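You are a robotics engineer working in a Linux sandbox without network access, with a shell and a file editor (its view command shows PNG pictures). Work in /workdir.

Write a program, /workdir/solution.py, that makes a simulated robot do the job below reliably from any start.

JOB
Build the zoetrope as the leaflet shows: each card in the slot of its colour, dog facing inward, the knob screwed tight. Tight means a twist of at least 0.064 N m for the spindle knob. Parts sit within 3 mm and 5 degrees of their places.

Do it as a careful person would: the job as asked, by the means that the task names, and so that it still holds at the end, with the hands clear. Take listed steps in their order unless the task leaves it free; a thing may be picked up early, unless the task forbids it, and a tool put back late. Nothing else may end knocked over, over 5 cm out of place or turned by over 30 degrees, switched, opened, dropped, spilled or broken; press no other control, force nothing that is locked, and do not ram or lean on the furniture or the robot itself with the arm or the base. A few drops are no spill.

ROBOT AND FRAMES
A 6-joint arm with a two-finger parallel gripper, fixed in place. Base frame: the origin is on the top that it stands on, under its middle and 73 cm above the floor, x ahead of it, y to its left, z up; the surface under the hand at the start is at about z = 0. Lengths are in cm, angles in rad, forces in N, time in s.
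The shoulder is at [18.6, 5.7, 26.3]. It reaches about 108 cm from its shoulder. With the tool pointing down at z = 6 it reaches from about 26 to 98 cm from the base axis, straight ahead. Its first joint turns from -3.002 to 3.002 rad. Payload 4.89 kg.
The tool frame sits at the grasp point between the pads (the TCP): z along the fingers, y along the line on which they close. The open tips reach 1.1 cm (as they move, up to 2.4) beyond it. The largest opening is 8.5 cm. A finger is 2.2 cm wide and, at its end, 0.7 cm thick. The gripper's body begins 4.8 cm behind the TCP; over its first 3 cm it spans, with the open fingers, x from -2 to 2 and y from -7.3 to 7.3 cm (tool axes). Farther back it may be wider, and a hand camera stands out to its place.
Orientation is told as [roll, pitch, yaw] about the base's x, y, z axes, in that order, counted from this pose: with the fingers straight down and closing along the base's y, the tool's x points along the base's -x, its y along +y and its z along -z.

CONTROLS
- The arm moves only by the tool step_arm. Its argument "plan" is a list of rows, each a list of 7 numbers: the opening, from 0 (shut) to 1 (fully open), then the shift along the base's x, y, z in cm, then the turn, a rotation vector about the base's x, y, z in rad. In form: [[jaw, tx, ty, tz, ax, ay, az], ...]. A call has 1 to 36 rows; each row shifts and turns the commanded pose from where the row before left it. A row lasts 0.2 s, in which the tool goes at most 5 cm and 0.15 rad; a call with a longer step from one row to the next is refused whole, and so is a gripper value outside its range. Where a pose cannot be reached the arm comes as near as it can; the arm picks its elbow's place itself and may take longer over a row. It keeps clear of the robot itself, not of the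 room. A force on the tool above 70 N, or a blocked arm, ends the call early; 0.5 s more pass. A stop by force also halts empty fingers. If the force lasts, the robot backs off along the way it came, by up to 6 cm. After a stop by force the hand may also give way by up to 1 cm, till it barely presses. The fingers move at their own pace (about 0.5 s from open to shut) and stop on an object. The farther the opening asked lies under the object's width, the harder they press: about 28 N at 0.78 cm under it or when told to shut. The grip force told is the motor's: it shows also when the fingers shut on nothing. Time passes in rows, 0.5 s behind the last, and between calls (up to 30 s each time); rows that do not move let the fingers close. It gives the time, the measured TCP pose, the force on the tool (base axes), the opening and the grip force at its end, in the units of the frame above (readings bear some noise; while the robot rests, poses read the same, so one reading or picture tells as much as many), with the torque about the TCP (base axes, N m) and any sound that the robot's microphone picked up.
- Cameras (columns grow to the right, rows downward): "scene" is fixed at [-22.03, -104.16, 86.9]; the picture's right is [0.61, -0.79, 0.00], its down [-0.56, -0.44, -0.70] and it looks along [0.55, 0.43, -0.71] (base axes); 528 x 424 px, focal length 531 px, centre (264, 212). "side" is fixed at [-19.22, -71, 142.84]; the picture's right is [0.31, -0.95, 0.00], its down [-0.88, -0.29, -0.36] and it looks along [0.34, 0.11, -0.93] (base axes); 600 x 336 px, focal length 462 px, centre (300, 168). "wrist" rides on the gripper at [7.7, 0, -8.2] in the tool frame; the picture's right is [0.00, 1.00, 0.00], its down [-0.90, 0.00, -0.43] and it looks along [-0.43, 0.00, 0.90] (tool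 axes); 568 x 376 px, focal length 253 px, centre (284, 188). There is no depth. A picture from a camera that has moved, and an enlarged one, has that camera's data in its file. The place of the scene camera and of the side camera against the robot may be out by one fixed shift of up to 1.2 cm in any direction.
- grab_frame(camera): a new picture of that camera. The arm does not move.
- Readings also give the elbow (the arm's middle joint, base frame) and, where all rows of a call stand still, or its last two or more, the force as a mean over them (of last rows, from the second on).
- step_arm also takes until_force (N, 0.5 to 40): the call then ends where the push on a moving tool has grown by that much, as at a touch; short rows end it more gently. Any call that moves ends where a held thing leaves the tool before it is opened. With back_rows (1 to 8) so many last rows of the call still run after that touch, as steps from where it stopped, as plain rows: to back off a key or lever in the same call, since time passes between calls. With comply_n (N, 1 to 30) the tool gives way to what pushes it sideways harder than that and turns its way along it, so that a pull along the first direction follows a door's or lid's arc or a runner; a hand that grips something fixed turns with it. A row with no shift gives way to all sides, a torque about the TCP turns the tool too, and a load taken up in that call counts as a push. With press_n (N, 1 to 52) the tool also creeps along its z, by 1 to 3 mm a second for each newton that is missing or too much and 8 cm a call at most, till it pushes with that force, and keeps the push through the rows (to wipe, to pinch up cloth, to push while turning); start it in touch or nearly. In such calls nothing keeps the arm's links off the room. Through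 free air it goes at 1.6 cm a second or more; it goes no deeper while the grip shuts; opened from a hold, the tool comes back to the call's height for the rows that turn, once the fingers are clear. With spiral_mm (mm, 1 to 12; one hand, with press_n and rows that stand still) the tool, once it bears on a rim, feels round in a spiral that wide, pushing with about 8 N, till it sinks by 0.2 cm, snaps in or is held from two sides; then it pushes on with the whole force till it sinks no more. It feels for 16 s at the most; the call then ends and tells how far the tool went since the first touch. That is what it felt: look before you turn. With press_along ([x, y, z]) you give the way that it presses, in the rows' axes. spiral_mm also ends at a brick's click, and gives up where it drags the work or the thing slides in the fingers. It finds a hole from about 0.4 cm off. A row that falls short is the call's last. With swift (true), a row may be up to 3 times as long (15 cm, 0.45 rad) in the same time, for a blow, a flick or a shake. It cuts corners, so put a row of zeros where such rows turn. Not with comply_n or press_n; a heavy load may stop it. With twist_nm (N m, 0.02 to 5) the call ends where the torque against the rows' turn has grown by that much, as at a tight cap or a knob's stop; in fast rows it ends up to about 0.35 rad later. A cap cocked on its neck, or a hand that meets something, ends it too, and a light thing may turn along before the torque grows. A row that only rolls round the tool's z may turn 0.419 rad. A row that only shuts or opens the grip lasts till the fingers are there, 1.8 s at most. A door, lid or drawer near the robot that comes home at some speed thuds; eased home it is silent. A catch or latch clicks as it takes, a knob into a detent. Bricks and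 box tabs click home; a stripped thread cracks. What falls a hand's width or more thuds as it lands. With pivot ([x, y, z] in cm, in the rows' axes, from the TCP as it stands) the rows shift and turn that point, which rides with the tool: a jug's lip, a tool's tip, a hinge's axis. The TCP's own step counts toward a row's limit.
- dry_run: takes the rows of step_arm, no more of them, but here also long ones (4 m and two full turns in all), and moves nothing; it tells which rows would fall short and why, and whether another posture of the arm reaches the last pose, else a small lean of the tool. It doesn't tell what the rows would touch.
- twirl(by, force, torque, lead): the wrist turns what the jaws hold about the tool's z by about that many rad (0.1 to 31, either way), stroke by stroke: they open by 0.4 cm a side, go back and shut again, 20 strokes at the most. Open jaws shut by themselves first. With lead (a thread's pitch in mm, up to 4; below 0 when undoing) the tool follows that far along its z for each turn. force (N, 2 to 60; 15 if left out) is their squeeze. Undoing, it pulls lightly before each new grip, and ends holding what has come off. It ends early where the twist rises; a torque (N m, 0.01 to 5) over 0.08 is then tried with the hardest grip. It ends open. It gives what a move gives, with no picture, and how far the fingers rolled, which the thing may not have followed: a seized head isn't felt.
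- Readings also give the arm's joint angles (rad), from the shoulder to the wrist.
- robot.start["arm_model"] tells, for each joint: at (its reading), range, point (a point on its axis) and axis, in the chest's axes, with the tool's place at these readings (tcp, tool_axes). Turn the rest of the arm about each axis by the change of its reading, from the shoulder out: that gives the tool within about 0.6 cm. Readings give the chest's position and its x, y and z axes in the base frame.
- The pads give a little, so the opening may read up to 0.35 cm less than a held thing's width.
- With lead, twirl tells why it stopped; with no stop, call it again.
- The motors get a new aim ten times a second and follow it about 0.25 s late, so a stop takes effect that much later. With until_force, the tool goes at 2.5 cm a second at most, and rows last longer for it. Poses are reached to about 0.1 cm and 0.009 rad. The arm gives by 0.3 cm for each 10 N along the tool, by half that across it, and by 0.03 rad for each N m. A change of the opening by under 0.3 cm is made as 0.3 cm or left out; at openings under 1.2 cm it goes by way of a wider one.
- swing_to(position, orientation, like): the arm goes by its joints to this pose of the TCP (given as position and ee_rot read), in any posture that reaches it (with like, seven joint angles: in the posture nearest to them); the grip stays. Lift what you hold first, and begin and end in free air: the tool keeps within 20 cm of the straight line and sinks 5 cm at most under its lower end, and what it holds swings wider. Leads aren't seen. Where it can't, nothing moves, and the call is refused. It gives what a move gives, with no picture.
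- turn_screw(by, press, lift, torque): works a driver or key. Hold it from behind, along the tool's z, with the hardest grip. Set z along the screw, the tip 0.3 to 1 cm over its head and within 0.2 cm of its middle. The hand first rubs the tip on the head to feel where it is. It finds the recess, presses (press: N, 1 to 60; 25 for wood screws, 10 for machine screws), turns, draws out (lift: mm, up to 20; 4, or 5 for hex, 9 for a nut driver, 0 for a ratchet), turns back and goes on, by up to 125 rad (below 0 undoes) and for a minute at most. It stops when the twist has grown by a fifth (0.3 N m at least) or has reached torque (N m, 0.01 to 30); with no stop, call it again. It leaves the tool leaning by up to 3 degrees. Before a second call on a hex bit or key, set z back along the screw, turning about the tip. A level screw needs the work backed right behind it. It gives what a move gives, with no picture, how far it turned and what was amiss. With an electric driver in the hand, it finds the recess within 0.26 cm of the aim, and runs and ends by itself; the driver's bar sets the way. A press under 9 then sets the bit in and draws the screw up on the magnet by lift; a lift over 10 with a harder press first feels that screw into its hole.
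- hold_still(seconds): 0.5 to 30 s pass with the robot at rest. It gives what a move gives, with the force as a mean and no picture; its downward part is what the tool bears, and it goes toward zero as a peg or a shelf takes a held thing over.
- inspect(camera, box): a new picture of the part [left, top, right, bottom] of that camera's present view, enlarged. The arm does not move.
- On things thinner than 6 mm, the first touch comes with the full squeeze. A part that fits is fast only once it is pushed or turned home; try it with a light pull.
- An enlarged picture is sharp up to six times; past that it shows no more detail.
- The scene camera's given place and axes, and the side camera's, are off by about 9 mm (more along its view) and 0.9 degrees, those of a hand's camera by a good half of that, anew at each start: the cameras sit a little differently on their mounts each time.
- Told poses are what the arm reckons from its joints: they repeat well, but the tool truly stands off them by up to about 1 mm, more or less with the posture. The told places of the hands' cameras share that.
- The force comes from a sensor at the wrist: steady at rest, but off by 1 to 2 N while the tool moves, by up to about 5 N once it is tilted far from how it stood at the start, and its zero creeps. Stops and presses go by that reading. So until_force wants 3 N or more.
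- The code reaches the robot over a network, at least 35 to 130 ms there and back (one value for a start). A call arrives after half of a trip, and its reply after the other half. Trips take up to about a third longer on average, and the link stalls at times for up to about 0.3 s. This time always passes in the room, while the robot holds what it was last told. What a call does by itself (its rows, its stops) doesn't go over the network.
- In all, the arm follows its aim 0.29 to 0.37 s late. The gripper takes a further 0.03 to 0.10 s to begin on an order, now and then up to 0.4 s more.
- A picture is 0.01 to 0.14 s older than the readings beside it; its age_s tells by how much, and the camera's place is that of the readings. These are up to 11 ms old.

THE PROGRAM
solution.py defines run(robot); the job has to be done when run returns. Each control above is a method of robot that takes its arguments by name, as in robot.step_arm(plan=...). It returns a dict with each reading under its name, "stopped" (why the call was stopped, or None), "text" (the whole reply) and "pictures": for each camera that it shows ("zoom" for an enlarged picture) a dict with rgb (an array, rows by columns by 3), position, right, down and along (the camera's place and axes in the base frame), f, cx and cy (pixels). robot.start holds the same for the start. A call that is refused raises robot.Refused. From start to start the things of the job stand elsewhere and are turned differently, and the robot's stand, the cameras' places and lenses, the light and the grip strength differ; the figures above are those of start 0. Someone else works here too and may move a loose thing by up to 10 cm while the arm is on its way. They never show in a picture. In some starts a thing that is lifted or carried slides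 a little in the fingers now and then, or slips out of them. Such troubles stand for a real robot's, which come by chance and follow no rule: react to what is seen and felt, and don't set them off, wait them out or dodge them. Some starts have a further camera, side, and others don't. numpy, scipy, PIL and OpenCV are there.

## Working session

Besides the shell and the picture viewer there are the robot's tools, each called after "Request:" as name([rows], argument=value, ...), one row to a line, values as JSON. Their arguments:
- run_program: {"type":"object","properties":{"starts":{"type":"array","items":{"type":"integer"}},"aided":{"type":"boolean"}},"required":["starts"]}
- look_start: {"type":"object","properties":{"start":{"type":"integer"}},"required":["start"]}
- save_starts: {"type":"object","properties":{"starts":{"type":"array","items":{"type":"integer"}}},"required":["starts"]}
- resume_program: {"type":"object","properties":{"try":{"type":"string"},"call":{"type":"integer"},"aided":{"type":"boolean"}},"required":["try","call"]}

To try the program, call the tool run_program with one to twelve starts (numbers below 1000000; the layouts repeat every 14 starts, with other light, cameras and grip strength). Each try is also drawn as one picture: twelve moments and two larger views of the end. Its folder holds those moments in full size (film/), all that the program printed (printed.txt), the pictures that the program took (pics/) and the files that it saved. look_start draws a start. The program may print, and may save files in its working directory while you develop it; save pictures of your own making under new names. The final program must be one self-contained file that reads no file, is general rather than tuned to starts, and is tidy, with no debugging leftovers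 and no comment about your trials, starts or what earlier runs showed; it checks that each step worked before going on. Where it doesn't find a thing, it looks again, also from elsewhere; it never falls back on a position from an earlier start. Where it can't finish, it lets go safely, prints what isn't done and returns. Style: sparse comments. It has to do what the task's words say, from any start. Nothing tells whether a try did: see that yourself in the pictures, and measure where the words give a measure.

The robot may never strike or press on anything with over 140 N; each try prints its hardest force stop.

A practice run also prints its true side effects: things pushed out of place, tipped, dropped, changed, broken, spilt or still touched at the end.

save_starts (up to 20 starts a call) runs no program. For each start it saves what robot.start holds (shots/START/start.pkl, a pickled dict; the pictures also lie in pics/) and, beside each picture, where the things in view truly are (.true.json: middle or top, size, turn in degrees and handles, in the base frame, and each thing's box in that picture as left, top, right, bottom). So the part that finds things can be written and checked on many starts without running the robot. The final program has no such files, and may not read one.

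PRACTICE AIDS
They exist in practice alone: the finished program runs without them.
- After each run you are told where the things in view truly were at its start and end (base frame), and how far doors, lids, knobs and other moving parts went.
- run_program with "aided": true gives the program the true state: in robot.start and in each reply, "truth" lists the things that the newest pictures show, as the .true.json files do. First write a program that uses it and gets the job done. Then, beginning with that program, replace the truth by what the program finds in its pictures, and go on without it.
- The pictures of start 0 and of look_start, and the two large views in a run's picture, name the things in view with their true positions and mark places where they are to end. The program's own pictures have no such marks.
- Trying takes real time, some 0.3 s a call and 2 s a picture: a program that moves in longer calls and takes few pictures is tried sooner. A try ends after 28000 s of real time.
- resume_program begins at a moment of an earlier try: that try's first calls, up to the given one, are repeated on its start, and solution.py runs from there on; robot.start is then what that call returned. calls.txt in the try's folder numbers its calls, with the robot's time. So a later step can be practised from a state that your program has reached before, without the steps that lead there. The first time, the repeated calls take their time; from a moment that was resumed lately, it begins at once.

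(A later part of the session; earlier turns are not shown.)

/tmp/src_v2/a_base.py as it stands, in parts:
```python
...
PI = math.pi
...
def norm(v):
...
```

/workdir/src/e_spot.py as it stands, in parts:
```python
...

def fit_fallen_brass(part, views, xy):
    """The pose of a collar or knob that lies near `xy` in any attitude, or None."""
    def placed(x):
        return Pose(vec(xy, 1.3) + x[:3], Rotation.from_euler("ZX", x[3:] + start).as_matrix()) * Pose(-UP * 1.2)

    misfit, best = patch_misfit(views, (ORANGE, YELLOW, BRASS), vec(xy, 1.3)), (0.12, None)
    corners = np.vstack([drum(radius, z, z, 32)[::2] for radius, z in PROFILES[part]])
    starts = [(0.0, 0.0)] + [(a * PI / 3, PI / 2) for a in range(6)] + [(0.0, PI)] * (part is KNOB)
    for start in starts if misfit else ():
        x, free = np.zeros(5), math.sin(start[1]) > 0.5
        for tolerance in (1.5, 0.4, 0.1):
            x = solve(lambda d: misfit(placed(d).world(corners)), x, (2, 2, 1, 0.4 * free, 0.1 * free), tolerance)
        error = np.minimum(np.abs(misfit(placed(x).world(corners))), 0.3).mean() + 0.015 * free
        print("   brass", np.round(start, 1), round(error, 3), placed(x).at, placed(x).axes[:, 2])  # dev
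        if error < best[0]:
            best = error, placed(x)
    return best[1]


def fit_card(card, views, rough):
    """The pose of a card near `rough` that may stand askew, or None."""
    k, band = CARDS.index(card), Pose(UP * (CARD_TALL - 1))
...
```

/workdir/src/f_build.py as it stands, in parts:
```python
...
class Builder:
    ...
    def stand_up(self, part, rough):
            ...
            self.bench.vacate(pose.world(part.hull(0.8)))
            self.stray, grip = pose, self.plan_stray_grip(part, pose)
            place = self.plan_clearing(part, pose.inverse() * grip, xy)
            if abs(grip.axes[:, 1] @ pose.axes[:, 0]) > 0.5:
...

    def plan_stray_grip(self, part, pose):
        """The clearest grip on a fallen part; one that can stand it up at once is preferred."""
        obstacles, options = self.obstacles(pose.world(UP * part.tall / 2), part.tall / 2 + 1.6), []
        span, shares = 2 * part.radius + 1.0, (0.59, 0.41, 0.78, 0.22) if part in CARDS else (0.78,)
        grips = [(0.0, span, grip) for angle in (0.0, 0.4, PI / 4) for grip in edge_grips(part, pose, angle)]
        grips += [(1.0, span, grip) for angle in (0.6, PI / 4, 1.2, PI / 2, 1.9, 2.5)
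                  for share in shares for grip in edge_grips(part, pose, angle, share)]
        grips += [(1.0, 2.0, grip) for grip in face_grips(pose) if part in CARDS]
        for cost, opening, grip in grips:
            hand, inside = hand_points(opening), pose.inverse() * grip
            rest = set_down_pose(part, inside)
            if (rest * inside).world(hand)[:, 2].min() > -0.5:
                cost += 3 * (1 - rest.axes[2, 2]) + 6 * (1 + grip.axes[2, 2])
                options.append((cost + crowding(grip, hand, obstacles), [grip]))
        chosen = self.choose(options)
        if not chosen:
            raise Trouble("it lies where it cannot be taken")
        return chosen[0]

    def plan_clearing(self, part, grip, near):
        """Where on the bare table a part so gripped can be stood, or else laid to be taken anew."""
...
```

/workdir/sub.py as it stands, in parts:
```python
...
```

```bash
cd /workdir && cat > /tmp/ed.py <<'E'
from sub import *
between(E,"def fit_fallen_brass(","def fit_card(",'''def fit_fallen_brass(part, views, xy):
    """The pose of a collar or knob that lies near `xy` in any attitude, or None."""
    def placed(x):
        axes = Rotation.from_euler("ZX", x[3:] + start).as_matrix()
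        return Pose(vec(xy, x[2] - (corners @ axes[2]).min()) + vec(x[:2] - axes[:2, 2] * part.tall / 2, 0), axes)

    misfit, best = patch_misfit(views, (ORANGE, YELLOW, BRASS), vec(xy, 1.3)), (0.14, None)
    corners = np.array([vec(radius * heading(a * PI / 16), z) for radius, z in PROFILES[part] for a in range(32)])
    starts = [(0.0, 0.0), (0.0, PI)] + [(a * PI / 3, PI / 2) for a in range(6)]
    for start in starts if misfit else ():
        x, lying = np.zeros(5), start[1] == PI / 2
        for tolerance in (1.5, 0.4, 0.1):
            x = solve(lambda d: misfit(placed(d).world(corners)), x, (2, 2, 0.5, 0.4 * lying, 0.1 * lying), tolerance)
        error = np.minimum(np.abs(misfit(placed(x).world(corners))), 0.3).mean() + 0.04 * abs(x[2]) + 0.01 * lying
        print("   brass", np.round(start, 1), round(error, 3), x[2].round(2), placed(x).axes[:, 2])  # dev
        if error < best[0] and (part is KNOB or start[1] < PI):
            best = error, placed(x)
    return best[1]


''')
sub(F,'''            self.stray, grip = pose, self.plan_stray_grip(part, pose)
''','''            pose, grip = self.plan_stray_grip(part, pose)
            self.stray = pose
''')
between(F,"    def plan_stray_grip(","    def plan_clearing(",'''    def plan_stray_grip(self, part, pose):
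        """The clearest grip on a fallen part, and the part's pose for it. One that stands it up is preferred."""
        obstacles, options = self.obstacles(pose.world(UP * part.tall / 2), part.tall / 2 + 1.6), []
        spins = np.arange(6) * PI / 6 if part is KNOB and pose.axes[2, 2] < -0.99 else [0.0]
        ways = [(0.0, angle, 0.78) for angle in (0.0, 0.4, PI / 4)]
        ways += itertools.product([1.0], (0.6, PI / 4, 1.2, PI / 2, 1.9, 2.5),
                                  (0.59, 0.41, 0.78, 0.22) if part in CARDS else (0.78,))
        grips = {grip: (cost, 2 * part.radius + 1.0, spun) for spun in (pose * standing((0, 0), 0, a) for a in spins)
                 for cost, angle, share in ways for grip in edge_grips(part, spun, angle, share)}
        grips.update({grip: (1.0, 2.0, pose) for grip in face_grips(pose) if part in CARDS})
        for grip, (cost, opening, spun) in grips.items():
            hand, inside = hand_points(opening), spun.inverse() * grip
            rest = set_down_pose(part, inside)
            if (rest * inside).world(hand)[:, 2].min() > -0.5:
                cost += 3 * (1 - rest.axes[2, 2]) + 6 * (1 + grip.axes[2, 2])
                options.append((cost + crowding(grip, hand, obstacles), [grip]))
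        chosen = self.choose(options)
        if not chosen:
            raise Trouble("it lies where it cannot be taken")
        return grips[chosen[0]][2], chosen[0]

''')
sub(Z,'print("   edge grip", r.at, r.axes[:, 2], a[1].local(r.at))','print("   edge grip", r[1].at, r[1].axes[:, 2], r[0].local(r[1].at))')
E
PYTHONPATH=.:$PYTHONPATH python /tmp/ed.py
cat > t_brass.py <<'E'
from logload import *
import builtins,re
rows=[]
def print(*a): rows.append(a)
for run in sorted(glob.glob('runs/'+sys.argv[1]+'_*')):
    V=[v for v in load(run+'/log.pkl') if v.tag.startswith('stand_up')]
    for i in range(0,len(V)-2,3):
        vs=V[i:i+3]; xy=np.mean([v.on_level(v.size/2,1.3) for v in vs],0)
        T=[t for t in vs[0].k['truth'] if ('knob' in t['name'] or 'collar' in t['name']) and norm(np.array(t['centre'][:2])-xy[:2])<3]
        out=[]
        for part in (COLLAR,KNOB):
            rows.clear(); p=fit_fallen_brass(part,vs,xy)
            e=sorted(r[2] for r in rows)
            out.append(f"{part.name} {e[:1]} "+(f"tilt {np.degrees(np.arccos(p.axes[2,2])):.0f} d {p.world(UP*part.tall/2)-T[0]['centre']}" if p and T else str(p)))
        builtins.print(run[5:],vs[0].k['call'],[(t['name'][-6:],t['tilt']) for t in T],*out)
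E
python t_brass.py 053 | sed 's/np.float64//g' | awk '!(/start1 [4-7]/)'
```

```text
   brass [0. 0.] 0.141 -0.04 [0. 0. 1.]
   brass [0.  3.1] 0.141 -0.04 [ 0. -0. -1.]
   brass [0.  1.6] 0.202 -0.3 [ 0.038 -0.998  0.058]
   brass [1.  1.6] 0.197 -0.09 [ 0.881 -0.471 -0.056]
   brass [2.1 1.6] 0.209 -0.13 [0.862 0.506 0.038]
   brass [3.1 1.6] 0.202 -0.3 [-0.038  0.998 -0.058]
   brass [4.2 1.6] 0.197 -0.09 [-0.881  0.471  0.056]
   brass [5.2 1.6] 0.209 -0.13 [-0.862 -0.506 -0.038]
   brass [0. 0.] 0.213 -0.04 [0. 0. 1.]
   brass [0.  3.1] 0.231 -0.65 [ 0. -0. -1.]
   brass [0.  1.6] 0.23 -0.19 [-0.159 -0.987  0.018]
   brass [1.  1.6] 0.229 -0.01 [ 0.812 -0.581 -0.049]
   brass [2.1 1.6] 0.265 -0.55 [0.905 0.404 0.135]
   brass [3.1 1.6] 0.274 -0.94 [0.077 0.995 0.06 ]
   brass [4.2 1.6] 0.221 -0.05 [-0.892  0.452  0.011]
   brass [5.2 1.6] 0.278 -1.04 [-0.832 -0.554  0.034]
053_start0 76 [('collar', 0)] collar [] None knob [] None
   brass [0. 0.] 0.102 0.01 [0. 0. 1.]
   brass [0.  3.1] 0.102 0.01 [ 0. -0. -1.]
   brass [0.  1.6] 0.178 -0.18 [-0.022 -0.998  0.058]
   brass [1.  1.6] 0.18 -0.16 [ 0.856 -0.513 -0.066]
   brass [2.1 1.6] 0.179 -0.2 [0.881 0.468 0.067]
   brass [3.1 1.6] 0.178 -0.18 [ 0.022  0.998 -0.058]
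   brass [4.2 1.6] 0.18 -0.16 [-0.856  0.513  0.066]
   brass [5.2 1.6] 0.179 -0.2 [-0.881 -0.468 -0.067]
   brass [0. 0.] 0.246 -1.44 [0. 0. 1.]
   brass [0.  3.1] 0.211 -0.56 [ 0. -0. -1.]
   brass [0.  1.6] 0.276 -1.05 [ 0.088 -0.996  0.   ]
   brass [1.  1.6] 0.26 -1.04 [ 0.896 -0.433  0.097]
   brass [2.1 1.6] 0.276 -1.04 [ 0.83   0.558 -0.009]
   brass [3.1 1.6] 0.258 -1.11 [-0.076  0.992  0.103]
   brass [4.2 1.6] 0.278 -1.03 [-0.9    0.435  0.023]
   brass [5.2 1.6] 0.258 -1.06 [-0.835 -0.543  0.095]
053_start0 114 [('collar', 0)] collar [] tilt 0 d [ 0.046  0.029 -0.021] knob [] None
   brass [0. 0.] 0.104 -0.01 [0. 0. 1.]
   brass [0.  3.1] 0.104 -0.01 [ 0. -0. -1.]
   brass [0.  1.6] 0.183 -0.14 [-0.008 -0.998  0.056]
   brass [1.  1.6] 0.18 -0.2 [ 0.867 -0.496 -0.054]
   brass [2.1 1.6] 0.178 -0.18 [0.852 0.521 0.05 ]
   brass [3.1 1.6] 0.183 -0.14 [ 0.008  0.998 -0.056]
   brass [4.2 1.6] 0.18 -0.2 [-0.867  0.496  0.054]
   brass [5.2 1.6] 0.178 -0.18 [-0.852 -0.521 -0.05 ]
   brass [0. 0.] 0.248 -1.45 [0. 0. 1.]
   brass [0.  3.1] 0.212 -0.56 [ 0. -0. -1.]
   brass [0.  1.6] 0.278 -1.03 [ 0.123 -0.992  0.016]
   brass [1.  1.6] 0.258 -1.11 [ 0.904 -0.416  0.103]
   brass [2.1 1.6] 0.276 -1.08 [0.79  0.613 0.007]
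   brass [3.1 1.6] 0.261 -1.12 [-0.121  0.989  0.087]
   brass [4.2 1.6] 0.277 -1.07 [-0.915  0.404  0.012]
   brass [5.2 1.6] 0.259 -1.09 [-0.796 -0.598  0.095]
053_start0 151 [('collar', 0)] collar [] tilt 0 d [ 0.003 -0.05  -0.04 ] knob [] None
   brass [0. 0.] 0.103 0.02 [0. 0. 1.]
   brass [0.  3.1] 0.103 0.02 [ 0. -0. -1.]
   brass [0.  1.6] 0.181 -0.17 [-0.019 -0.998  0.068]
   brass [1.  1.6] 0.179 -0.16 [ 0.874 -0.484 -0.053]
   brass [2.1 1.6] 0.179 -0.15 [0.862 0.505 0.05 ]
   brass [3.1 1.6] 0.181 -0.17 [ 0.019  0.998 -0.068]
   brass [4.2 1.6] 0.179 -0.16 [-0.874  0.484  0.053]
   brass [5.2 1.6] 0.179 -0.15 [-0.862 -0.505 -0.05 ]
   brass [0. 0.] 0.247 -1.42 [0. 0. 1.]
   brass [0.  3.1] 0.21 -0.54 [ 0. -0. -1.]
   brass [0.  1.6] 0.275 -1.0 [ 0.128 -0.992 -0.006]
   brass [1.  1.6] 0.258 -1.06 [ 0.922 -0.377  0.089]
   brass [2.1 1.6] 0.276 -1.02 [0.802 0.597 0.021]
   brass [3.1 1.6] 0.257 -1.09 [-0.122  0.988  0.096]
   brass [4.2 1.6] 0.276 -1.04 [-0.918  0.396 -0.002]
   brass [5.2 1.6] 0.259 -1.02 [-0.789 -0.609  0.085]
053_start0 189 [('collar', 0)] collar [] tilt 0 d [ 0.003  0.014 -0.006] knob [] None
   brass [0. 0.] 0.208 0.95 [0. 0. 1.]
   brass [0.  3.1] 0.208 0.95 [ 0. -0. -1.]
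   brass [0.  1.6] 0.169 0.75 [-0.041 -0.997 -0.07 ]
   brass [1.  1.6] 0.168 0.75 [ 0.836 -0.544 -0.073]
   brass [2.1 1.6] 0.17 0.74 [ 0.873  0.482 -0.07 ]
   brass [3.1 1.6] 0.17 0.75 [ 0.039  0.996 -0.079]
   brass [4.2 1.6] 0.167 0.77 [-0.836  0.545 -0.062]
   brass [5.2 1.6] 0.17 0.73 [-0.872 -0.483 -0.077]
   brass [0. 0.] 0.047 0.07 [0. 0. 1.]
   brass [0.  3.1] 0.084 0.97 [ 0. -0. -1.]
   brass [0.  1.6] 0.135 0.27 [-0.005 -1.     0.025]
   brass [1.  1.6] 0.145 0.28 [ 0.877 -0.479 -0.028]
   brass [2.1 1.6] 0.136 0.27 [0.871 0.49  0.027]
   brass [3.1 1.6] 0.132 0.16 [-0.013  0.999 -0.038]
   brass [4.2 1.6] 0.138 0.25 [-0.891  0.454  0.036]
   brass [5.2 1.6] 0.139 0.22 [-0.903 -0.429 -0.034]
053_start0 261 [('e knob', 0)] collar [] None knob [] tilt 0 d [-0.015  0.015  0.07 ]
   brass [0. 0.] 0.206 0.51 [0. 0. 1.]
   brass [0.  3.1] 0.206 0.51 [ 0. -0. -1.]
   brass [0.  1.6] 0.2 0.27 [-0.013 -0.996  0.09 ]
   brass [1.  1.6] 0.178 0.27 [ 0.888 -0.439 -0.134]
   brass [2.1 1.6] 0.199 0.36 [0.939 0.343 0.034]
   brass [3.1 1.6] 0.2 0.27 [ 0.013  0.996 -0.09 ]
   brass [4.2 1.6] 0.178 0.27 [-0.888  0.439  0.134]
   brass [5.2 1.6] 0.199 0.36 [-0.939 -0.344 -0.034]
   brass [0. 0.] 0.119 -0.17 [0. 0. 1.]
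   brass [0.  3.1] 0.131 0.5 [ 0. -0. -1.]
   brass [0.  1.6] 0.052 -0.19 [-0.181 -0.951  0.252]
   brass [1.  1.6] 0.124 -0.31 [ 0.975 -0.221 -0.021]
   brass [2.1 1.6] 0.131 -0.25 [ 0.977  0.211 -0.018]
   brass [3.1 1.6] 0.153 -0.31 [ 0.126  0.991 -0.042]
   brass [4.2 1.6] 0.121 -0.29 [-0.919  0.386  0.078]
   brass [5.2 1.6] 0.123 -0.1 [-1.     0.001  0.014]
053_start0 294 [('e knob', 69)] collar [] None knob [] tilt 75 d [ 0.047 -0.019 -0.152]
   brass [0. 0.] 0.206 0.89 [0. 0. 1.]
   brass [0.  3.1] 0.206 0.89 [ 0. -0. -1.]
   brass [0.  1.6] 0.17 0.73 [ 0.026 -0.999  0.028]
   brass [1.  1.6] 0.172 0.41 [ 0.97  -0.231  0.081]
   brass [2.1 1.6] 0.173 0.45 [0.955 0.275 0.109]
   brass [3.1 1.6] 0.17 0.73 [-0.026  0.999 -0.028]
   brass [4.2 1.6] 0.172 0.41 [-0.97   0.231 -0.081]
   brass [5.2 1.6] 0.173 0.45 [-0.955 -0.275 -0.109]
   brass [0. 0.] 0.109 -0.04 [0. 0. 1.]
   brass [0.  3.1] 0.137 0.74 [ 0. -0. -1.]
   brass [0.  1.6] 0.119 0.05 [-0.069 -0.998  0.012]
   brass [1.  1.6] 0.13 0.01 [ 0.989 -0.126 -0.075]
   brass [2.1 1.6] 0.132 0.0 [ 0.98   0.187 -0.066]
   brass [3.1 1.6] 0.128 -0.12 [ 0.055  0.995 -0.081]
   brass [4.2 1.6] 0.073 -0.02 [-1.     0.009  0.027]
   brass [5.2 1.6] 0.073 -0.02 [-1.    -0.012  0.023]
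053_start0 327 [('e knob', 92)] collar [] None knob [] tilt 88 d [-0.066  0.035 -0.047]
   brass [0. 0.] 0.2 0.86 [0. 0. 1.]
   brass [0.  3.1] 0.2 0.86 [ 0. -0. -1.]
   brass [0.  1.6] 0.158 0.83 [ 0.032 -0.995 -0.091]
   brass [1.  1.6] 0.161 0.81 [ 0.879 -0.472 -0.068]
   brass [2.1 1.6] 0.157 0.81 [ 0.854  0.512 -0.098]
   brass [3.1 1.6] 0.161 0.84 [-0.026  0.997 -0.068]
   brass [4.2 1.6] 0.157 0.8 [-0.88   0.466 -0.091]
   brass [5.2 1.6] 0.163 0.83 [-0.858 -0.509 -0.067]
   brass [0. 0.] 0.059 0.12 [0. 0. 1.]
   brass [0.  3.1] 0.095 1.02 [ 0. -0. -1.]
   brass [0.  1.6] 0.147 0.31 [-0.024 -0.999  0.048]
   brass [1.  1.6] 0.148 0.3 [ 0.876 -0.478 -0.069]
   brass [2.1 1.6] 0.144 0.34 [0.885 0.462 0.06 ]
   brass [3.1 1.6] 0.149 0.27 [-0.011  0.998 -0.068]
   brass [4.2 1.6] 0.146 0.34 [-0.835  0.548  0.054]
   brass [5.2 1.6] 0.147 0.28 [-0.858 -0.51  -0.066]
053_start0 369 [('e knob', 0)] collar [] None knob [] tilt 0 d [-0.039 -0.031  0.121]
   brass [0. 0.] 0.207 0.77 [0. 0. 1.]
   brass [0.  3.1] 0.207 0.77 [ 0. -0. -1.]
   brass [0.  1.6] 0.175 0.62 [ 0.003 -0.998  0.059]
   brass [1.  1.6] 0.178 0.41 [ 0.963 -0.265 -0.041]
   brass [2.1 1.6] 0.181 0.55 [0.974 0.195 0.116]
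   brass [3.1 1.6] 0.175 0.62 [-0.003  0.998 -0.059]
   brass [4.2 1.6] 0.178 0.41 [-0.963  0.265  0.042]
   brass [5.2 1.6] 0.181 0.55 [-0.974 -0.195 -0.116]
   brass [0. 0.] 0.107 -0.05 [0. 0. 1.]
   brass [0.  3.1] 0.135 0.77 [ 0. -0. -1.]
   brass [0.  1.6] 0.121 -0.03 [ 0.009 -0.999  0.033]
   brass [1.  1.6] 0.07 -0.04 [ 1.    -0.026 -0.004]
   brass [2.1 1.6] 0.069 -0.03 [ 1.    -0.006 -0.001]
   brass [3.1 1.6] 0.115 -0.08 [ 0.051  0.996 -0.08 ]
   brass [4.2 1.6] 0.134 0.05 [-0.956  0.293 -0.011]
   brass [5.2 1.6] 0.13 0.05 [-0.972 -0.235 -0.021]
053_start0 407 [('e knob', 92)] collar [] None knob [] tilt 90 d [ 0.065 -0.033 -0.056]
   brass [0. 0.] 0.201 0.97 [0. 0. 1.]
   brass [0.  3.1] 0.201 0.97 [ 0. -0. -1.]
   brass [0.  1.6] 0.159 0.76 [ 0.032 -0.997 -0.066]
   brass [1.  1.6] 0.161 0.73 [ 0.874 -0.48  -0.07 ]
   brass [2.1 1.6] 0.158 0.75 [ 0.854  0.513 -0.083]
   brass [3.1 1.6] 0.161 0.75 [-0.031  0.998 -0.063]
   brass [4.2 1.6] 0.158 0.74 [-0.874  0.481 -0.065]
   brass [5.2 1.6] 0.162 0.76 [-0.857 -0.512 -0.059]
   brass [0. 0.] 0.053 0.06 [0. 0. 1.]
   brass [0.  3.1] 0.088 0.96 [ 0. -0. -1.]
   brass [0.  1.6] 0.14 0.26 [-0.051 -0.997  0.053]
   brass [1.  1.6] 0.144 0.24 [ 0.868 -0.493 -0.064]
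   brass [2.1 1.6] 0.14 0.26 [0.877 0.478 0.053]
   brass [3.1 1.6] 0.143 0.22 [-0.001  0.998 -0.067]
   brass [4.2 1.6] 0.141 0.29 [-0.835  0.548  0.052]
   brass [5.2 1.6] 0.142 0.21 [-0.844 -0.532 -0.064]
053_start0 445 [('e knob', 0)] collar [] None knob [] tilt 0 d [0.043 0.021 0.056]
   brass [0. 0.] 0.193 0.7 [0. 0. 1.]
   brass [0.  3.1] 0.193 0.7 [ 0. -0. -1.]
   brass [0.  1.6] 0.169 0.44 [-0.301 -0.953 -0.036]
   brass [1.  1.6] 0.175 0.52 [ 0.901 -0.433 -0.021]
   brass [2.1 1.6] 0.175 0.69 [0.582 0.812 0.027]
   brass [3.1 1.6] 0.169 0.44 [0.301 0.953 0.036]
   brass [4.2 1.6] 0.175 0.52 [-0.901  0.433  0.021]
   brass [5.2 1.6] 0.175 0.69 [-0.583 -0.812 -0.027]
   brass [0. 0.] 0.11 -0.07 [0. 0. 1.]
   brass [0.  3.1] 0.136 0.73 [ 0. -0. -1.]
   brass [0.  1.6] 0.112 0.04 [-0.358 -0.934  0.009]
   brass [1.  1.6] 0.07 -0.08 [ 0.858 -0.514  0.008]
   brass [2.1 1.6] 0.111 0.04 [0.659 0.752 0.004]
   brass [3.1 1.6] 0.125 0.01 [0.267 0.964 0.002]
   brass [4.2 1.6] 0.133 -0.11 [-0.842  0.536 -0.062]
   brass [5.2 1.6] 0.134 -0.18 [-0.705 -0.708 -0.039]
053_start0 481 [('e knob', 92)] collar [] None knob [] tilt 90 d [-0.017 -0.004 -0.108]
   brass [0. 0.] 0.2 0.81 [0. 0. 1.]
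   brass [0.  3.1] 0.2 0.81 [ 0. -0. -1.]
   brass [0.  1.6] 0.16 0.77 [ 0.024 -0.998 -0.065]
   brass [1.  1.6] 0.162 0.79 [ 0.873 -0.483 -0.069]
   brass [2.1 1.6] 0.158 0.76 [ 0.852  0.514 -0.096]
   brass [3.1 1.6] 0.163 0.77 [-0.023  0.998 -0.063]
   brass [4.2 1.6] 0.161 0.79 [-0.874  0.482 -0.066]
   brass [5.2 1.6] 0.164 0.78 [-0.855 -0.515 -0.06 ]
   brass [0. 0.] 0.057 0.1 [0. 0. 1.]
   brass [0.  3.1] 0.093 0.99 [ 0. -0. -1.]
   brass [0.  1.6] 0.143 0.31 [-0.063 -0.996  0.059]
   brass [1.  1.6] 0.145 0.26 [ 0.865 -0.498 -0.057]
   brass [2.1 1.6] 0.144 0.3 [0.874 0.485 0.046]
   brass [3.1 1.6] 0.144 0.24 [-0.014  0.998 -0.063]
   brass [4.2 1.6] 0.145 0.29 [-0.854  0.519  0.038]
   brass [5.2 1.6] 0.146 0.28 [-0.856 -0.513 -0.062]
053_start0 523 [('e knob', 0)] collar [] None knob [] tilt 0 d [-0.023 -0.002  0.097]
   brass [0. 0.] 0.172 0.36 [0. 0. 1.]
   brass [0.  3.1] 0.172 0.36 [ 0. -0. -1.]
   brass [0.  1.6] 0.14 -0.13 [-0.053 -0.999  0.002]
   brass [1.  1.6] 0.141 -0.13 [ 0.829 -0.56  -0.003]
   brass [2.1 1.6] 0.142 -0.13 [0.888 0.46  0.003]
   brass [3.1 1.6] 0.14 -0.14 [0.054 0.999 0.002]
   brass [4.2 1.6] 0.141 -0.13 [-0.828  0.56   0.004]
   brass [5.2 1.6] 0.142 -0.13 [-0.888 -0.46  -0.002]
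   brass [0. 0.] 0.082 -0.87 [0. 0. 1.]
   brass [0.  3.1] 0.047 0.02 [ 0. -0. -1.]
   brass [0.  1.6] 0.152 -0.6 [-0.005 -0.999  0.05 ]
   brass [1.  1.6] 0.152 -0.6 [ 0.869 -0.493 -0.036]
   brass [2.1 1.6] 0.149 -0.62 [0.882 0.467 0.057]
   brass [3.1 1.6] 0.153 -0.58 [-0.043  0.999 -0.031]
   brass [4.2 1.6] 0.148 -0.6 [-0.843  0.536  0.056]
   brass [5.2 1.6] 0.15 -0.62 [-0.887 -0.458 -0.06 ]
053_start0 561 [('e knob', 180)] collar [] None knob [] tilt 180 d [0.025 0.017 0.018]
   brass [0. 0.] 0.205 0.88 [0. 0. 1.]
   brass [0.  3.1] 0.205 0.88 [ 0. -0. -1.]
   brass [0.  1.6] 0.169 0.45 [ 0.278 -0.957  0.079]
   brass [1.  1.6] 0.18 0.69 [ 0.599 -0.801 -0.003]
   brass [2.1 1.6] 0.168 0.7 [0.864 0.499 0.07 ]
   brass [3.1 1.6] 0.169 0.45 [-0.278  0.957 -0.079]
   brass [4.2 1.6] 0.18 0.69 [-0.599  0.801  0.003]
   brass [5.2 1.6] 0.168 0.7 [-0.864 -0.499 -0.07 ]
   brass [0. 0.] 0.111 0.01 [0. 0. 1.]
   brass [0.  3.1] 0.142 0.79 [ 0. -0. -1.]
   brass [0.  1.6] 0.136 0.0 [ 0.303 -0.948 -0.103]
   brass [1.  1.6] 0.132 0.08 [ 0.678 -0.734 -0.034]
   brass [2.1 1.6] 0.129 -0.01 [0.902 0.431 0.035]
   brass [3.1 1.6] 0.076 0.01 [-0.479  0.878  0.005]
   brass [4.2 1.6] 0.076 -0.0 [-0.5    0.866 -0.006]
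   brass [5.2 1.6] 0.121 -0.04 [-0.862 -0.501 -0.075]
053_start0 601 [('e knob', 92)] collar [] None knob [] tilt 90 d [-0.028 -0.02  -0.022]
   brass [0. 0.] 0.203 0.82 [0. 0. 1.]
   brass [0.  3.1] 0.203 0.82 [ 0. -0. -1.]
   brass [0.  1.6] 0.16 0.83 [ 0.027 -0.997 -0.077]
   brass [1.  1.6] 0.163 0.82 [ 0.874 -0.483 -0.058]
   brass [2.1 1.6] 0.161 0.83 [ 0.853  0.516 -0.081]
   brass [3.1 1.6] 0.163 0.83 [-0.024  0.997 -0.068]
   brass [4.2 1.6] 0.157 0.79 [-0.873  0.477 -0.1  ]
   brass [5.2 1.6] 0.164 0.84 [-0.855 -0.515 -0.067]
   brass [0. 0.] 0.058 0.13 [0. 0. 1.]
   brass [0.  3.1] 0.093 1.03 [ 0. -0. -1.]
   brass [0.  1.6] 0.145 0.33 [-0.043 -0.998  0.047]
   brass [1.  1.6] 0.146 0.29 [ 0.874 -0.48  -0.075]
   brass [2.1 1.6] 0.144 0.3 [0.875 0.483 0.047]
   brass [3.1 1.6] 0.148 0.29 [-0.002  0.998 -0.067]
   brass [4.2 1.6] 0.145 0.35 [-0.835  0.547  0.06 ]
   brass [5.2 1.6] 0.146 0.28 [-0.861 -0.504 -0.062]
053_start0 639 [('e knob', 0)] collar [] None knob [] tilt 0 d [ 0.012 -0.017  0.127]
   brass [0. 0.] 0.196 0.79 [0. 0. 1.]
   brass [0.  3.1] 0.196 0.79 [ 0. -0. -1.]
   brass [0.  1.6] 0.169 0.5 [-0.326 -0.945 -0.022]
   brass [1.  1.6] 0.175 0.52 [ 0.904 -0.427 -0.028]
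   brass [2.1 1.6] 0.174 0.69 [0.569 0.822 0.027]
   brass [3.1 1.6] 0.169 0.5 [0.326 0.945 0.023]
   brass [4.2 1.6] 0.175 0.52 [-0.904  0.427  0.027]
   brass [5.2 1.6] 0.174 0.69 [-0.57  -0.821 -0.025]
   brass [0. 0.] 0.108 -0.03 [0. 0. 1.]
   brass [0.  3.1] 0.139 0.77 [ 0. -0. -1.]
   brass [0.  1.6] 0.118 0.11 [-0.344 -0.939  0.004]
   brass [1.  1.6] 0.073 -0.05 [ 0.859 -0.511  0.034]
   brass [2.1 1.6] 0.12 0.11 [0.654 0.756 0.011]
   brass [3.1 1.6] 0.131 -0.06 [ 0.263  0.964 -0.037]
   brass [4.2 1.6] 0.133 -0.1 [-0.861  0.504 -0.071]
   brass [5.2 1.6] 0.134 -0.09 [-0.697 -0.716 -0.044]
053_start0 675 [('e knob', 92)] collar [] None knob [] tilt 88 d [ 0.011 -0.085 -0.07 ]
   brass [0. 0.] 0.198 0.88 [0. 0. 1.]
   brass [0.  3.1] 0.198 0.88 [ 0. -0. -1.]
   brass [0.  1.6] 0.175 0.7 [ 0.406 -0.912 -0.052]
   brass [1.  1.6] 0.175 0.69 [ 0.622 -0.781 -0.055]
   brass [2.1 1.6] 0.18 0.64 [0.853 0.522 0.02 ]
   brass [3.1 1.6] 0.175 0.7 [-0.406  0.912  0.052]
   brass [4.2 1.6] 0.175 0.7 [-0.62   0.783  0.056]
   brass [5.2 1.6] 0.18 0.64 [-0.853 -0.522 -0.02 ]
   brass [0. 0.] 0.11 -0.06 [0. 0. 1.]
   brass [0.  3.1] 0.137 0.74 [ 0. -0. -1.]
   brass [0.  1.6] 0.116 -0.01 [ 0.395 -0.916 -0.064]
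   brass [1.  1.6] 0.131 -0.07 [ 0.694 -0.72  -0.027]
   brass [2.1 1.6] 0.131 -0.08 [ 0.865  0.493 -0.098]
   brass [3.1 1.6] 0.136 -0.15 [-0.291  0.956 -0.025]
   brass [4.2 1.6] 0.119 0.04 [-0.62   0.785 -0.008]
   brass [5.2 1.6] 0.076 -0.02 [-0.86  -0.507  0.051]
053_start0 714 [('e knob', 92)] collar [] None knob [] tilt 87 d [-0.031 -0.106 -0.049]
< truncated lines 290-775 >
...  0.028]
   brass [0. 0.] 0.247 -1.39 [0. 0. 1.]
   brass [0.  3.1] 0.211 -0.5 [ 0. -0. -1.]
   brass [0.  1.6] 0.252 -0.98 [ 0.053 -0.992  0.111]
   brass [1.  1.6] 0.271 -1.01 [ 0.899 -0.437 -0.032]
   brass [2.1 1.6] 0.26 -1.1 [0.882 0.467 0.071]
   brass [3.1 1.6] 0.273 -1.01 [-0.036  0.999 -0.002]
   brass [4.2 1.6] 0.254 -1.06 [-0.846  0.526  0.083]
   brass [5.2 1.6] 0.269 -0.98 [-0.84  -0.537  0.075]
053_start2 181 [('collar', 0)] collar [] tilt 0 d [-0.043  0.069 -0.021] knob [] None
   brass [0. 0.] 0.092 0.07 [0. 0. 1.]
   brass [0.  3.1] 0.092 0.07 [ 0. -0. -1.]
   brass [0.  1.6] 0.163 -0.08 [-0.066 -0.996 -0.057]
   brass [1.  1.6] 0.168 -0.08 [ 0.834 -0.547  0.076]
   brass [2.1 1.6] 0.174 -0.21 [ 0.846  0.533 -0.004]
   brass [3.1 1.6] 0.163 -0.08 [0.066 0.996 0.057]
   brass [4.2 1.6] 0.168 -0.07 [-0.833  0.547 -0.076]
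   brass [5.2 1.6] 0.174 -0.21 [-0.846 -0.532  0.004]
   brass [0. 0.] 0.245 -1.34 [0. 0. 1.]
   brass [0.  3.1] 0.209 -0.45 [ 0. -0. -1.]
   brass [0.  1.6] 0.251 -0.95 [ 0.057 -0.992  0.114]
   brass [1.  1.6] 0.271 -0.96 [ 0.895 -0.444 -0.038]
   brass [2.1 1.6] 0.257 -1.04 [0.882 0.464 0.083]
   brass [3.1 1.6] 0.272 -0.95 [-0.046  0.999  0.003]
   brass [4.2 1.6] 0.253 -1.02 [-0.869  0.487  0.083]
   brass [5.2 1.6] 0.269 -0.94 [-0.842 -0.536  0.06 ]
053_start2 243 [('collar', 0)] collar [] tilt 0 d [-0.014  0.045  0.038] knob [] None
   brass [0. 0.] 0.211 0.73 [0. 0. 1.]
   brass [0.  3.1] 0.211 0.73 [ 0. -0. -1.]
   brass [0.  1.6] 0.181 0.8 [-0.057 -0.996 -0.071]
   brass [1.  1.6] 0.177 0.83 [ 0.84  -0.541 -0.053]
   brass [2.1 1.6] 0.178 0.87 [ 0.9    0.431 -0.066]
   brass [3.1 1.6] 0.175 0.78 [ 0.068  0.992 -0.105]
   brass [4.2 1.6] 0.177 0.83 [-0.837  0.545 -0.06 ]
   brass [5.2 1.6] 0.176 0.87 [-0.901 -0.429 -0.065]
   brass [0. 0.] 0.046 0.18 [0. 0. 1.]
   brass [0.  3.1] 0.083 1.08 [ 0. -0. -1.]
   brass [0.  1.6] 0.134 0.28 [-0.084 -0.995 -0.063]
   brass [1.  1.6] 0.138 0.36 [ 0.853 -0.521  0.044]
   brass [2.1 1.6] 0.138 0.31 [ 0.854  0.519 -0.038]
   brass [3.1 1.6] 0.133 0.33 [0.025 0.997 0.068]
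   brass [4.2 1.6] 0.14 0.31 [-0.873  0.485 -0.054]
   brass [5.2 1.6] 0.135 0.32 [-0.868 -0.494  0.052]
053_start2 263 [('e knob', 0)] collar [] None knob [] tilt 0 d [0.016 0.007 0.185]
   brass [0. 0.] 0.198 0.62 [0. 0. 1.]
   brass [0.  3.1] 0.198 0.62 [ 0. -0. -1.]
   brass [0.  1.6] 0.194 0.38 [-0.132 -0.991 -0.029]
   brass [1.  1.6] 0.192 0.38 [ 0.837 -0.545  0.048]
   brass [2.1 1.6] 0.194 0.46 [ 0.794  0.608 -0.009]
   brass [3.1 1.6] 0.194 0.38 [0.132 0.991 0.029]
   brass [4.2 1.6] 0.192 0.38 [-0.837  0.545 -0.048]
   brass [5.2 1.6] 0.194 0.46 [-0.794 -0.608  0.009]
   brass [0. 0.] 0.115 -0.15 [0. 0. 1.]
   brass [0.  3.1] 0.133 0.6 [ 0. -0. -1.]
   brass [0.  1.6] 0.049 -0.08 [-0.512 -0.831  0.22 ]
   brass [1.  1.6] 0.122 -0.19 [ 0.902 -0.429  0.043]
   brass [2.1 1.6] 0.143 -0.09 [ 0.851  0.516 -0.099]
   brass [3.1 1.6] 0.134 -0.03 [ 0.127  0.989 -0.079]
   brass [4.2 1.6] 0.12 -0.13 [-0.858  0.513 -0.005]
   brass [5.2 1.6] 0.05 -0.08 [-0.524 -0.823  0.22 ]
053_start2 301 [('e knob', 71)] collar [] None knob [] tilt 77 d [ 0.028  0.072 -0.03 ]
   brass [0. 0.] 0.203 0.76 [0. 0. 1.]
   brass [0.  3.1] 0.203 0.76 [ 0. -0. -1.]
   brass [0.  1.6] 0.165 0.77 [-0.028 -0.994 -0.109]
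   brass [1.  1.6] 0.166 0.79 [ 0.917 -0.392  0.07 ]
   brass [2.1 1.6] 0.167 0.8 [ 0.921  0.386 -0.051]
   brass [3.1 1.6] 0.167 0.8 [0.113 0.992 0.057]
   brass [4.2 1.6] 0.166 0.79 [-0.917  0.392 -0.069]
   brass [5.2 1.6] 0.167 0.8 [-0.921 -0.385  0.051]
   brass [0. 0.] 0.055 0.12 [0. 0. 1.]
   brass [0.  3.1] 0.09 1.01 [ 0. -0. -1.]
   brass [0.  1.6] 0.145 0.35 [ 0.003 -1.    -0.026]
   brass [1.  1.6] 0.142 0.36 [ 0.865 -0.496  0.074]
   brass [2.1 1.6] 0.143 0.32 [ 0.87   0.493 -0.036]
   brass [3.1 1.6] 0.141 0.34 [0.004 0.999 0.048]
   brass [4.2 1.6] 0.144 0.32 [-0.865  0.499 -0.05 ]
   brass [5.2 1.6] 0.141 0.34 [-0.864 -0.502  0.049]
053_start2 342 [('e knob', 0)] collar [] None knob [] tilt 0 d [-0.029 -0.014  0.124]
   brass [0. 0.] 0.201 0.72 [0. 0. 1.]
   brass [0.  3.1] 0.201 0.72 [ 0. -0. -1.]
   brass [0.  1.6] 0.167 0.78 [-0.12  -0.991 -0.055]
   brass [1.  1.6] 0.165 0.73 [ 0.792 -0.607  0.06 ]
   brass [2.1 1.6] 0.167 0.78 [ 0.916  0.399 -0.052]
   brass [3.1 1.6] 0.167 0.78 [0.12  0.991 0.055]
   brass [4.2 1.6] 0.165 0.73 [-0.792  0.607 -0.06 ]
   brass [5.2 1.6] 0.167 0.78 [-0.916 -0.399  0.052]
   brass [0. 0.] 0.052 0.1 [0. 0. 1.]
   brass [0.  3.1] 0.087 1.0 [ 0. -0. -1.]
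   brass [0.  1.6] 0.143 0.28 [ 0.013 -1.    -0.026]
   brass [1.  1.6] 0.141 0.35 [ 0.868 -0.492  0.068]
   brass [2.1 1.6] 0.141 0.3 [ 0.864  0.502 -0.035]
   brass [3.1 1.6] 0.137 0.29 [-0.003  0.999  0.046]
   brass [4.2 1.6] 0.14 0.29 [-0.867  0.495 -0.048]
   brass [5.2 1.6] 0.139 0.31 [-0.833 -0.552  0.038]
053_start2 377 [('e knob', 0)] collar [] None knob [] tilt 0 d [-0.058 -0.002  0.105]
   brass [0. 0.] 0.085 0.1 [0. 0. 1.]
   brass [0.  3.1] 0.085 0.1 [ 0. -0. -1.]
   brass [0.  1.6] 0.169 -0.15 [ 0.025 -0.998  0.056]
   brass [1.  1.6] 0.176 -0.19 [ 0.916 -0.401 -0.005]
   brass [2.1 1.6] 0.166 -0.09 [0.844 0.535 0.04 ]
   brass [3.1 1.6] 0.169 -0.15 [-0.025  0.998 -0.056]
   brass [4.2 1.6] 0.176 -0.19 [-0.916  0.401  0.005]
   brass [5.2 1.6] 0.166 -0.09 [-0.844 -0.535 -0.04 ]
   brass [0. 0.] 0.245 -1.38 [0. 0. 1.]
   brass [0.  3.1] 0.209 -0.5 [ 0. -0. -1.]
   brass [0.  1.6] 0.267 -1.0 [-0.055 -0.998 -0.003]
   brass [1.  1.6] 0.261 -1.05 [ 0.85  -0.527  0.002]
   brass [2.1 1.6] 0.268 -0.98 [0.892 0.453 0.006]
   brass [3.1 1.6] 0.258 -1.05 [0.033 0.998 0.05 ]
   brass [4.2 1.6] 0.265 -0.95 [-0.843  0.536  0.039]
   brass [5.2 1.6] 0.262 -1.06 [-0.869 -0.493  0.039]
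053_start3 93 [('collar', 0)] collar [] tilt 0 d [-0.043 -0.077  0.066] knob [] None
   brass [0. 0.] 0.072 0.03 [0. 0. 1.]
   brass [0.  3.1] 0.072 0.03 [ 0. -0. -1.]
   brass [0.  1.6] 0.172 -0.19 [ 0.065 -0.996  0.065]
   brass [1.  1.6] 0.17 -0.21 [ 0.902 -0.431 -0.01 ]
   brass [2.1 1.6] 0.155 -0.11 [0.834 0.549 0.041]
   brass [3.1 1.6] 0.172 -0.19 [-0.065  0.996 -0.065]
   brass [4.2 1.6] 0.171 -0.22 [-0.901  0.434  0.01 ]
   brass [5.2 1.6] 0.155 -0.11 [-0.834 -0.549 -0.041]
   brass [0. 0.] 0.247 -1.44 [0. 0. 1.]
   brass [0.  3.1] 0.211 -0.56 [ 0. -0. -1.]
   brass [0.  1.6] 0.264 -1.06 [-0.05  -0.999 -0.009]
   brass [1.  1.6] 0.263 -1.12 [ 0.849 -0.529  0.005]
   brass [2.1 1.6] 0.271 -1.06 [0.894 0.448 0.013]
   brass [3.1 1.6] 0.255 -1.04 [0.069 0.997 0.035]
   brass [4.2 1.6] 0.265 -0.98 [-0.846  0.532  0.044]
   brass [5.2 1.6] 0.261 -1.15 [-0.867 -0.496  0.057]
053_start3 126 [('collar', 0)] collar [] tilt 0 d [-0.041 -0.093  0.002] knob [] None
   brass [0. 0.] 0.085 0.06 [0. 0. 1.]
   brass [0.  3.1] 0.085 0.06 [ 0. -0. -1.]
   brass [0.  1.6] 0.172 -0.14 [ 0.024 -0.998  0.06 ]
   brass [1.  1.6] 0.181 -0.24 [ 0.903 -0.429 -0.004]
   brass [2.1 1.6] 0.168 -0.15 [0.827 0.561 0.036]
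   brass [3.1 1.6] 0.172 -0.14 [-0.024  0.998 -0.06 ]
   brass [4.2 1.6] 0.181 -0.24 [-0.903  0.429  0.005]
   brass [5.2 1.6] 0.168 -0.15 [-0.827 -0.561 -0.037]
   brass [0. 0.] 0.247 -1.42 [0. 0. 1.]
   brass [0.  3.1] 0.211 -0.54 [ 0. -0. -1.]
   brass [0.  1.6] 0.269 -1.04 [-0.011 -1.    -0.004]
   brass [1.  1.6] 0.263 -1.12 [ 0.867 -0.498  0.007]
   brass [2.1 1.6] 0.27 -1.05 [0.873 0.488 0.004]
   brass [3.1 1.6] 0.258 -1.02 [0.006 0.998 0.07 ]
   brass [4.2 1.6] 0.269 -0.99 [-0.855  0.517  0.032]
   brass [5.2 1.6] 0.262 -1.14 [-0.852 -0.522  0.042]
053_start3 159 [('collar', 0)] collar [] tilt 0 d [-0.006 -0.167  0.033] knob [] None
   brass [0. 0.] 0.087 0.08 [0. 0. 1.]
   brass [0.  3.1] 0.087 0.08 [ 0. -0. -1.]
   brass [0.  1.6] 0.169 -0.08 [-0.022 -0.998  0.056]
   brass [1.  1.6] 0.182 -0.26 [ 0.896 -0.443 -0.005]
   brass [2.1 1.6] 0.167 -0.11 [0.826 0.562 0.03 ]
   brass [3.1 1.6] 0.169 -0.08 [ 0.022  0.998 -0.056]
   brass [4.2 1.6] 0.182 -0.26 [-0.897  0.443  0.005]
   brass [5.2 1.6] 0.167 -0.11 [-0.826 -0.562 -0.03 ]
   brass [0. 0.] 0.247 -1.39 [0. 0. 1.]
   brass [0.  3.1] 0.211 -0.51 [ 0. -0. -1.]
   brass [0.  1.6] 0.268 -1.02 [-0.008 -1.    -0.002]
   brass [1.  1.6] 0.263 -1.09 [ 0.874 -0.485  0.023]
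   brass [2.1 1.6] 0.271 -1.01 [0.877 0.48  0.009]
   brass [3.1 1.6] 0.258 -1.01 [-0.002  0.998  0.062]
   brass [4.2 1.6] 0.269 -0.98 [-0.86   0.509  0.038]
   brass [5.2 1.6] 0.26 -1.02 [-0.866 -0.495  0.075]
053_start3 228 [('collar', 0)] collar [] tilt 0 d [ 0.002 -0.1    0.052] knob [] None
   brass [0. 0.] 0.168 0.4 [0. 0. 1.]
   brass [0.  3.1] 0.168 0.4 [ 0. -0. -1.]
   brass [0.  1.6] 0.134 -0.14 [ 0.021 -1.     0.006]
   brass [1.  1.6] 0.134 -0.12 [ 0.878 -0.478 -0.002]
   brass [2.1 1.6] 0.135 -0.12 [0.867 0.498 0.011]
   brass [3.1 1.6] 0.134 -0.14 [-0.021  1.    -0.006]
   brass [4.2 1.6] 0.134 -0.12 [-0.878  0.478  0.002]
   brass [5.2 1.6] 0.135 -0.12 [-0.867 -0.498 -0.011]
   brass [0. 0.] 0.083 -0.9 [0. 0. 1.]
   brass [0.  3.1] 0.047 -0.01 [ 0. -0. -1.]
   brass [0.  1.6] 0.156 -0.57 [ 0.019 -0.999  0.04 ]
   brass [1.  1.6] 0.158 -0.64 [ 0.835 -0.549 -0.034]
   brass [2.1 1.6] 0.153 -0.59 [0.873 0.486 0.042]
   brass [3.1 1.6] 0.158 -0.58 [ 0.013  0.999 -0.039]
   brass [4.2 1.6] 0.155 -0.61 [-0.85   0.525  0.045]
   brass [5.2 1.6] 0.157 -0.65 [-0.867 -0.496 -0.051]
053_start3 254 [('e knob', 180)] collar [] tilt 90 d [-0.032 -0.06  -0.128] knob [] tilt 180 d [-0.033 -0.065 -0.011]
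   brass [0. 0.] 0.171 0.42 [0. 0. 1.]
   brass [0.  3.1] 0.171 0.42 [ 0. -0. -1.]
   brass [0.  1.6] 0.136 -0.13 [ 0.03  -0.999  0.013]
   brass [1.  1.6] 0.132 -0.1 [ 0.871 -0.49   0.007]
   brass [2.1 1.6] 0.137 -0.13 [ 0.863  0.505 -0.002]
   brass [3.1 1.6] 0.136 -0.13 [-0.03   0.999 -0.012]
   brass [4.2 1.6] 0.132 -0.1 [-0.871  0.49  -0.007]
   brass [5.2 1.6] 0.137 -0.13 [-0.863 -0.505  0.002]
   brass [0. 0.] 0.081 -0.89 [0. 0. 1.]
   brass [0.  3.1] 0.044 -0.0 [ 0. -0. -1.]
   brass [0.  1.6] 0.155 -0.59 [-0.028 -0.999  0.039]
   brass [1.  1.6] 0.157 -0.62 [ 0.837 -0.547 -0.027]
   brass [2.1 1.6] 0.151 -0.61 [0.865 0.5   0.049]
   brass [3.1 1.6] 0.157 -0.6 [ 0.03   0.999 -0.041]
   brass [4.2 1.6] 0.154 -0.6 [-0.836  0.548  0.035]
   brass [5.2 1.6] 0.155 -0.66 [-0.866 -0.498 -0.043]
053_start3 287 [('e knob', 180)] collar [] tilt 90 d [-0.026 -0.062 -0.098] knob [] tilt 180 d [-0.039 -0.064 -0.001]
   brass [0. 0.] 0.169 0.39 [0. 0. 1.]
   brass [0.  3.1] 0.169 0.39 [ 0. -0. -1.]
   brass [0.  1.6] 0.137 -0.16 [ 0.014 -1.     0.003]
   brass [1.  1.6] 0.133 -0.12 [ 0.874 -0.486  0.003]
   brass [2.1 1.6] 0.138 -0.15 [0.863 0.506 0.004]
   brass [3.1 1.6] 0.137 -0.16 [-0.014  1.    -0.003]
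   brass [4.2 1.6] 0.133 -0.12 [-0.874  0.486 -0.003]
   brass [5.2 1.6] 0.138 -0.15 [-0.863 -0.506 -0.004]
   brass [0. 0.] 0.083 -0.92 [0. 0. 1.]
   brass [0.  3.1] 0.046 -0.03 [ 0. -0. -1.]
   brass [0.  1.6] 0.157 -0.62 [-0.03  -0.999  0.034]
   brass [1.  1.6] 0.158 -0.65 [ 0.842 -0.538 -0.033]
   brass [2.1 1.6] 0.153 -0.62 [0.856 0.515 0.048]
   brass [3.1 1.6] 0.158 -0.65 [ 0.025  0.999 -0.041]
   brass [4.2 1.6] 0.156 -0.62 [-0.846  0.532  0.029]
   brass [5.2 1.6] 0.157 -0.69 [-0.861 -0.506 -0.051]
053_start3 320 [('e knob', 180)] collar [] tilt 90 d [-0.05  -0.063 -0.127] knob [] tilt 180 d [-0.034 -0.076 -0.033]
   brass [0. 0.] 0.169 0.42 [0. 0. 1.]
   brass [0.  3.1] 0.169 0.42 [ 0. -0. -1.]
   brass [0.  1.6] 0.134 -0.11 [ 0.022 -1.    -0.   ]
   brass [1.  1.6] 0.131 -0.09 [ 0.872 -0.49  -0.   ]
   brass [2.1 1.6] 0.135 -0.12 [ 0.865  0.502 -0.   ]
   brass [3.1 1.6] 0.134 -0.11 [-0.022  1.     0.   ]
   brass [4.2 1.6] 0.131 -0.09 [-0.872  0.49  -0.003]
   brass [5.2 1.6] 0.135 -0.12 [-0.865 -0.502  0.   ]
   brass [0. 0.] 0.082 -0.89 [0. 0. 1.]
   brass [0.  3.1] 0.045 -0.0 [ 0. -0. -1.]
   brass [0.  1.6] 0.155 -0.57 [-0.034 -0.999  0.04 ]
   brass [1.  1.6] 0.158 -0.61 [ 0.851 -0.523 -0.042]
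   brass [2.1 1.6] 0.152 -0.62 [0.871 0.489 0.05 ]
   brass [3.1 1.6] 0.157 -0.59 [ 0.028  0.999 -0.043]
   brass [4.2 1.6] 0.155 -0.56 [-0.877  0.48   0.042]
   brass [5.2 1.6] 0.156 -0.66 [-0.866 -0.498 -0.048]
053_start3 353 [('e knob', 180)] collar [] tilt 90 d [-0.049 -0.067 -0.093] knob [] tilt 180 d [-0.062 -0.067 -0.002]
   brass [0. 0.] 0.168 0.4 [0. 0. 1.]
   brass [0.  3.1] 0.168 0.4 [ 0. -0. -1.]
   brass [0.  1.6] 0.135 -0.14 [ 0.002 -1.     0.003]
   brass [1.  1.6] 0.132 -0.11 [ 0.871 -0.492  0.004]
   brass [2.1 1.6] 0.136 -0.13 [ 0.864  0.504 -0.001]
   brass [3.1 1.6] 0.135 -0.14 [-0.002  1.    -0.003]
   brass [4.2 1.6] 0.132 -0.11 [-0.871  0.492 -0.004]
   brass [5.2 1.6] 0.136 -0.13 [-0.864 -0.504  0.001]
   brass [0. 0.] 0.083 -0.91 [0. 0. 1.]
   brass [0.  3.1] 0.046 -0.02 [ 0. -0. -1.]
   brass [0.  1.6] 0.157 -0.61 [-0.038 -0.998  0.041]
   brass [1.  1.6] 0.158 -0.64 [ 0.843 -0.536 -0.045]
   brass [2.1 1.6] 0.153 -0.61 [0.844 0.534 0.042]
   brass [3.1 1.6] 0.158 -0.64 [ 0.037  0.999 -0.039]
   brass [4.2 1.6] 0.154 -0.62 [-0.827  0.561  0.039]
   brass [5.2 1.6] 0.157 -0.66 [-0.841 -0.539 -0.048]
053_start3 386 [('e knob', 180)] collar [] tilt 90 d [-0.033 -0.054 -0.114] knob [] tilt 180 d [-0.015 -0.065 -0.018]
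   brass [0. 0.] 0.168 0.44 [0. 0. 1.]
   brass [0.  3.1] 0.168 0.44 [ 0. -0. -1.]
   brass [0.  1.6] 0.133 -0.1 [ 0.023 -1.     0.003]
   brass [1.  1.6] 0.13 -0.06 [ 0.869 -0.495  0.007]
   brass [2.1 1.6] 0.132 -0.08 [0.858 0.513 0.   ]
   brass [3.1 1.6] 0.133 -0.1 [-0.023  1.    -0.003]
   brass [4.2 1.6] 0.13 -0.06 [-0.869  0.495 -0.007]
   brass [5.2 1.6] 0.132 -0.08 [-0.858 -0.513 -0.   ]
   brass [0. 0.] 0.082 -0.86 [0. 0. 1.]
   brass [0.  3.1] 0.048 0.03 [ 0. -0. -1.]
   brass [0.  1.6] 0.155 -0.55 [ 0.025 -0.998  0.05 ]
   brass [1.  1.6] 0.156 -0.6 [ 0.843 -0.536 -0.038]
   brass [2.1 1.6] 0.151 -0.58 [0.867 0.495 0.055]
   brass [3.1 1.6] 0.157 -0.56 [ 0.031  0.999 -0.034]
   brass [4.2 1.6] 0.154 -0.55 [-0.848  0.528  0.042]
   brass [5.2 1.6] 0.154 -0.61 [-0.868 -0.494 -0.053]
053_start3 419 [('e knob', 180)] collar [] tilt 90 d [-0.02  -0.052 -0.064] knob [] tilt 180 d [-0.03 -0.05  0.03]
   brass [0. 0.] 0.169 0.43 [0. 0. 1.]
   brass [0.  3.1] 0.169 0.43 [ 0. -0. -1.]
   brass [0.  1.6] 0.135 -0.13 [ 0.035 -0.999  0.01 ]
   brass [1.  1.6] 0.133 -0.1 [ 0.873 -0.488  0.004]
   brass [2.1 1.6] 0.133 -0.09 [0.863 0.505 0.   ]
   brass [3.1 1.6] 0.135 -0.13 [-0.035  0.999 -0.01 ]
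   brass [4.2 1.6] 0.132 -0.09 [-0.873  0.487 -0.004]
   brass [5.2 1.6] 0.133 -0.09 [-0.863 -0.505 -0.   ]
   brass [0. 0.] 0.081 -0.89 [0. 0. 1.]
   brass [0.  3.1] 0.045 0.0 [ 0. -0. -1.]
   brass [0.  1.6] 0.155 -0.57 [ 0.019 -0.999  0.049]
   brass [1.  1.6] 0.157 -0.61 [ 0.843 -0.538 -0.033]
   brass [2.1 1.6] 0.152 -0.58 [0.882 0.469 0.048]
   brass [3.1 1.6] 0.157 -0.58 [ 0.009  0.999 -0.038]
   brass [4.2 1.6] 0.155 -0.6 [-0.836  0.548  0.033]
   brass [5.2 1.6] 0.155 -0.64 [-0.865 -0.499 -0.057]
053_start3 452 [('e knob', 180)] collar [] tilt 90 d [-0.009 -0.077 -0.091] knob [] tilt 180 d [-0.017 -0.076  0.005]
```

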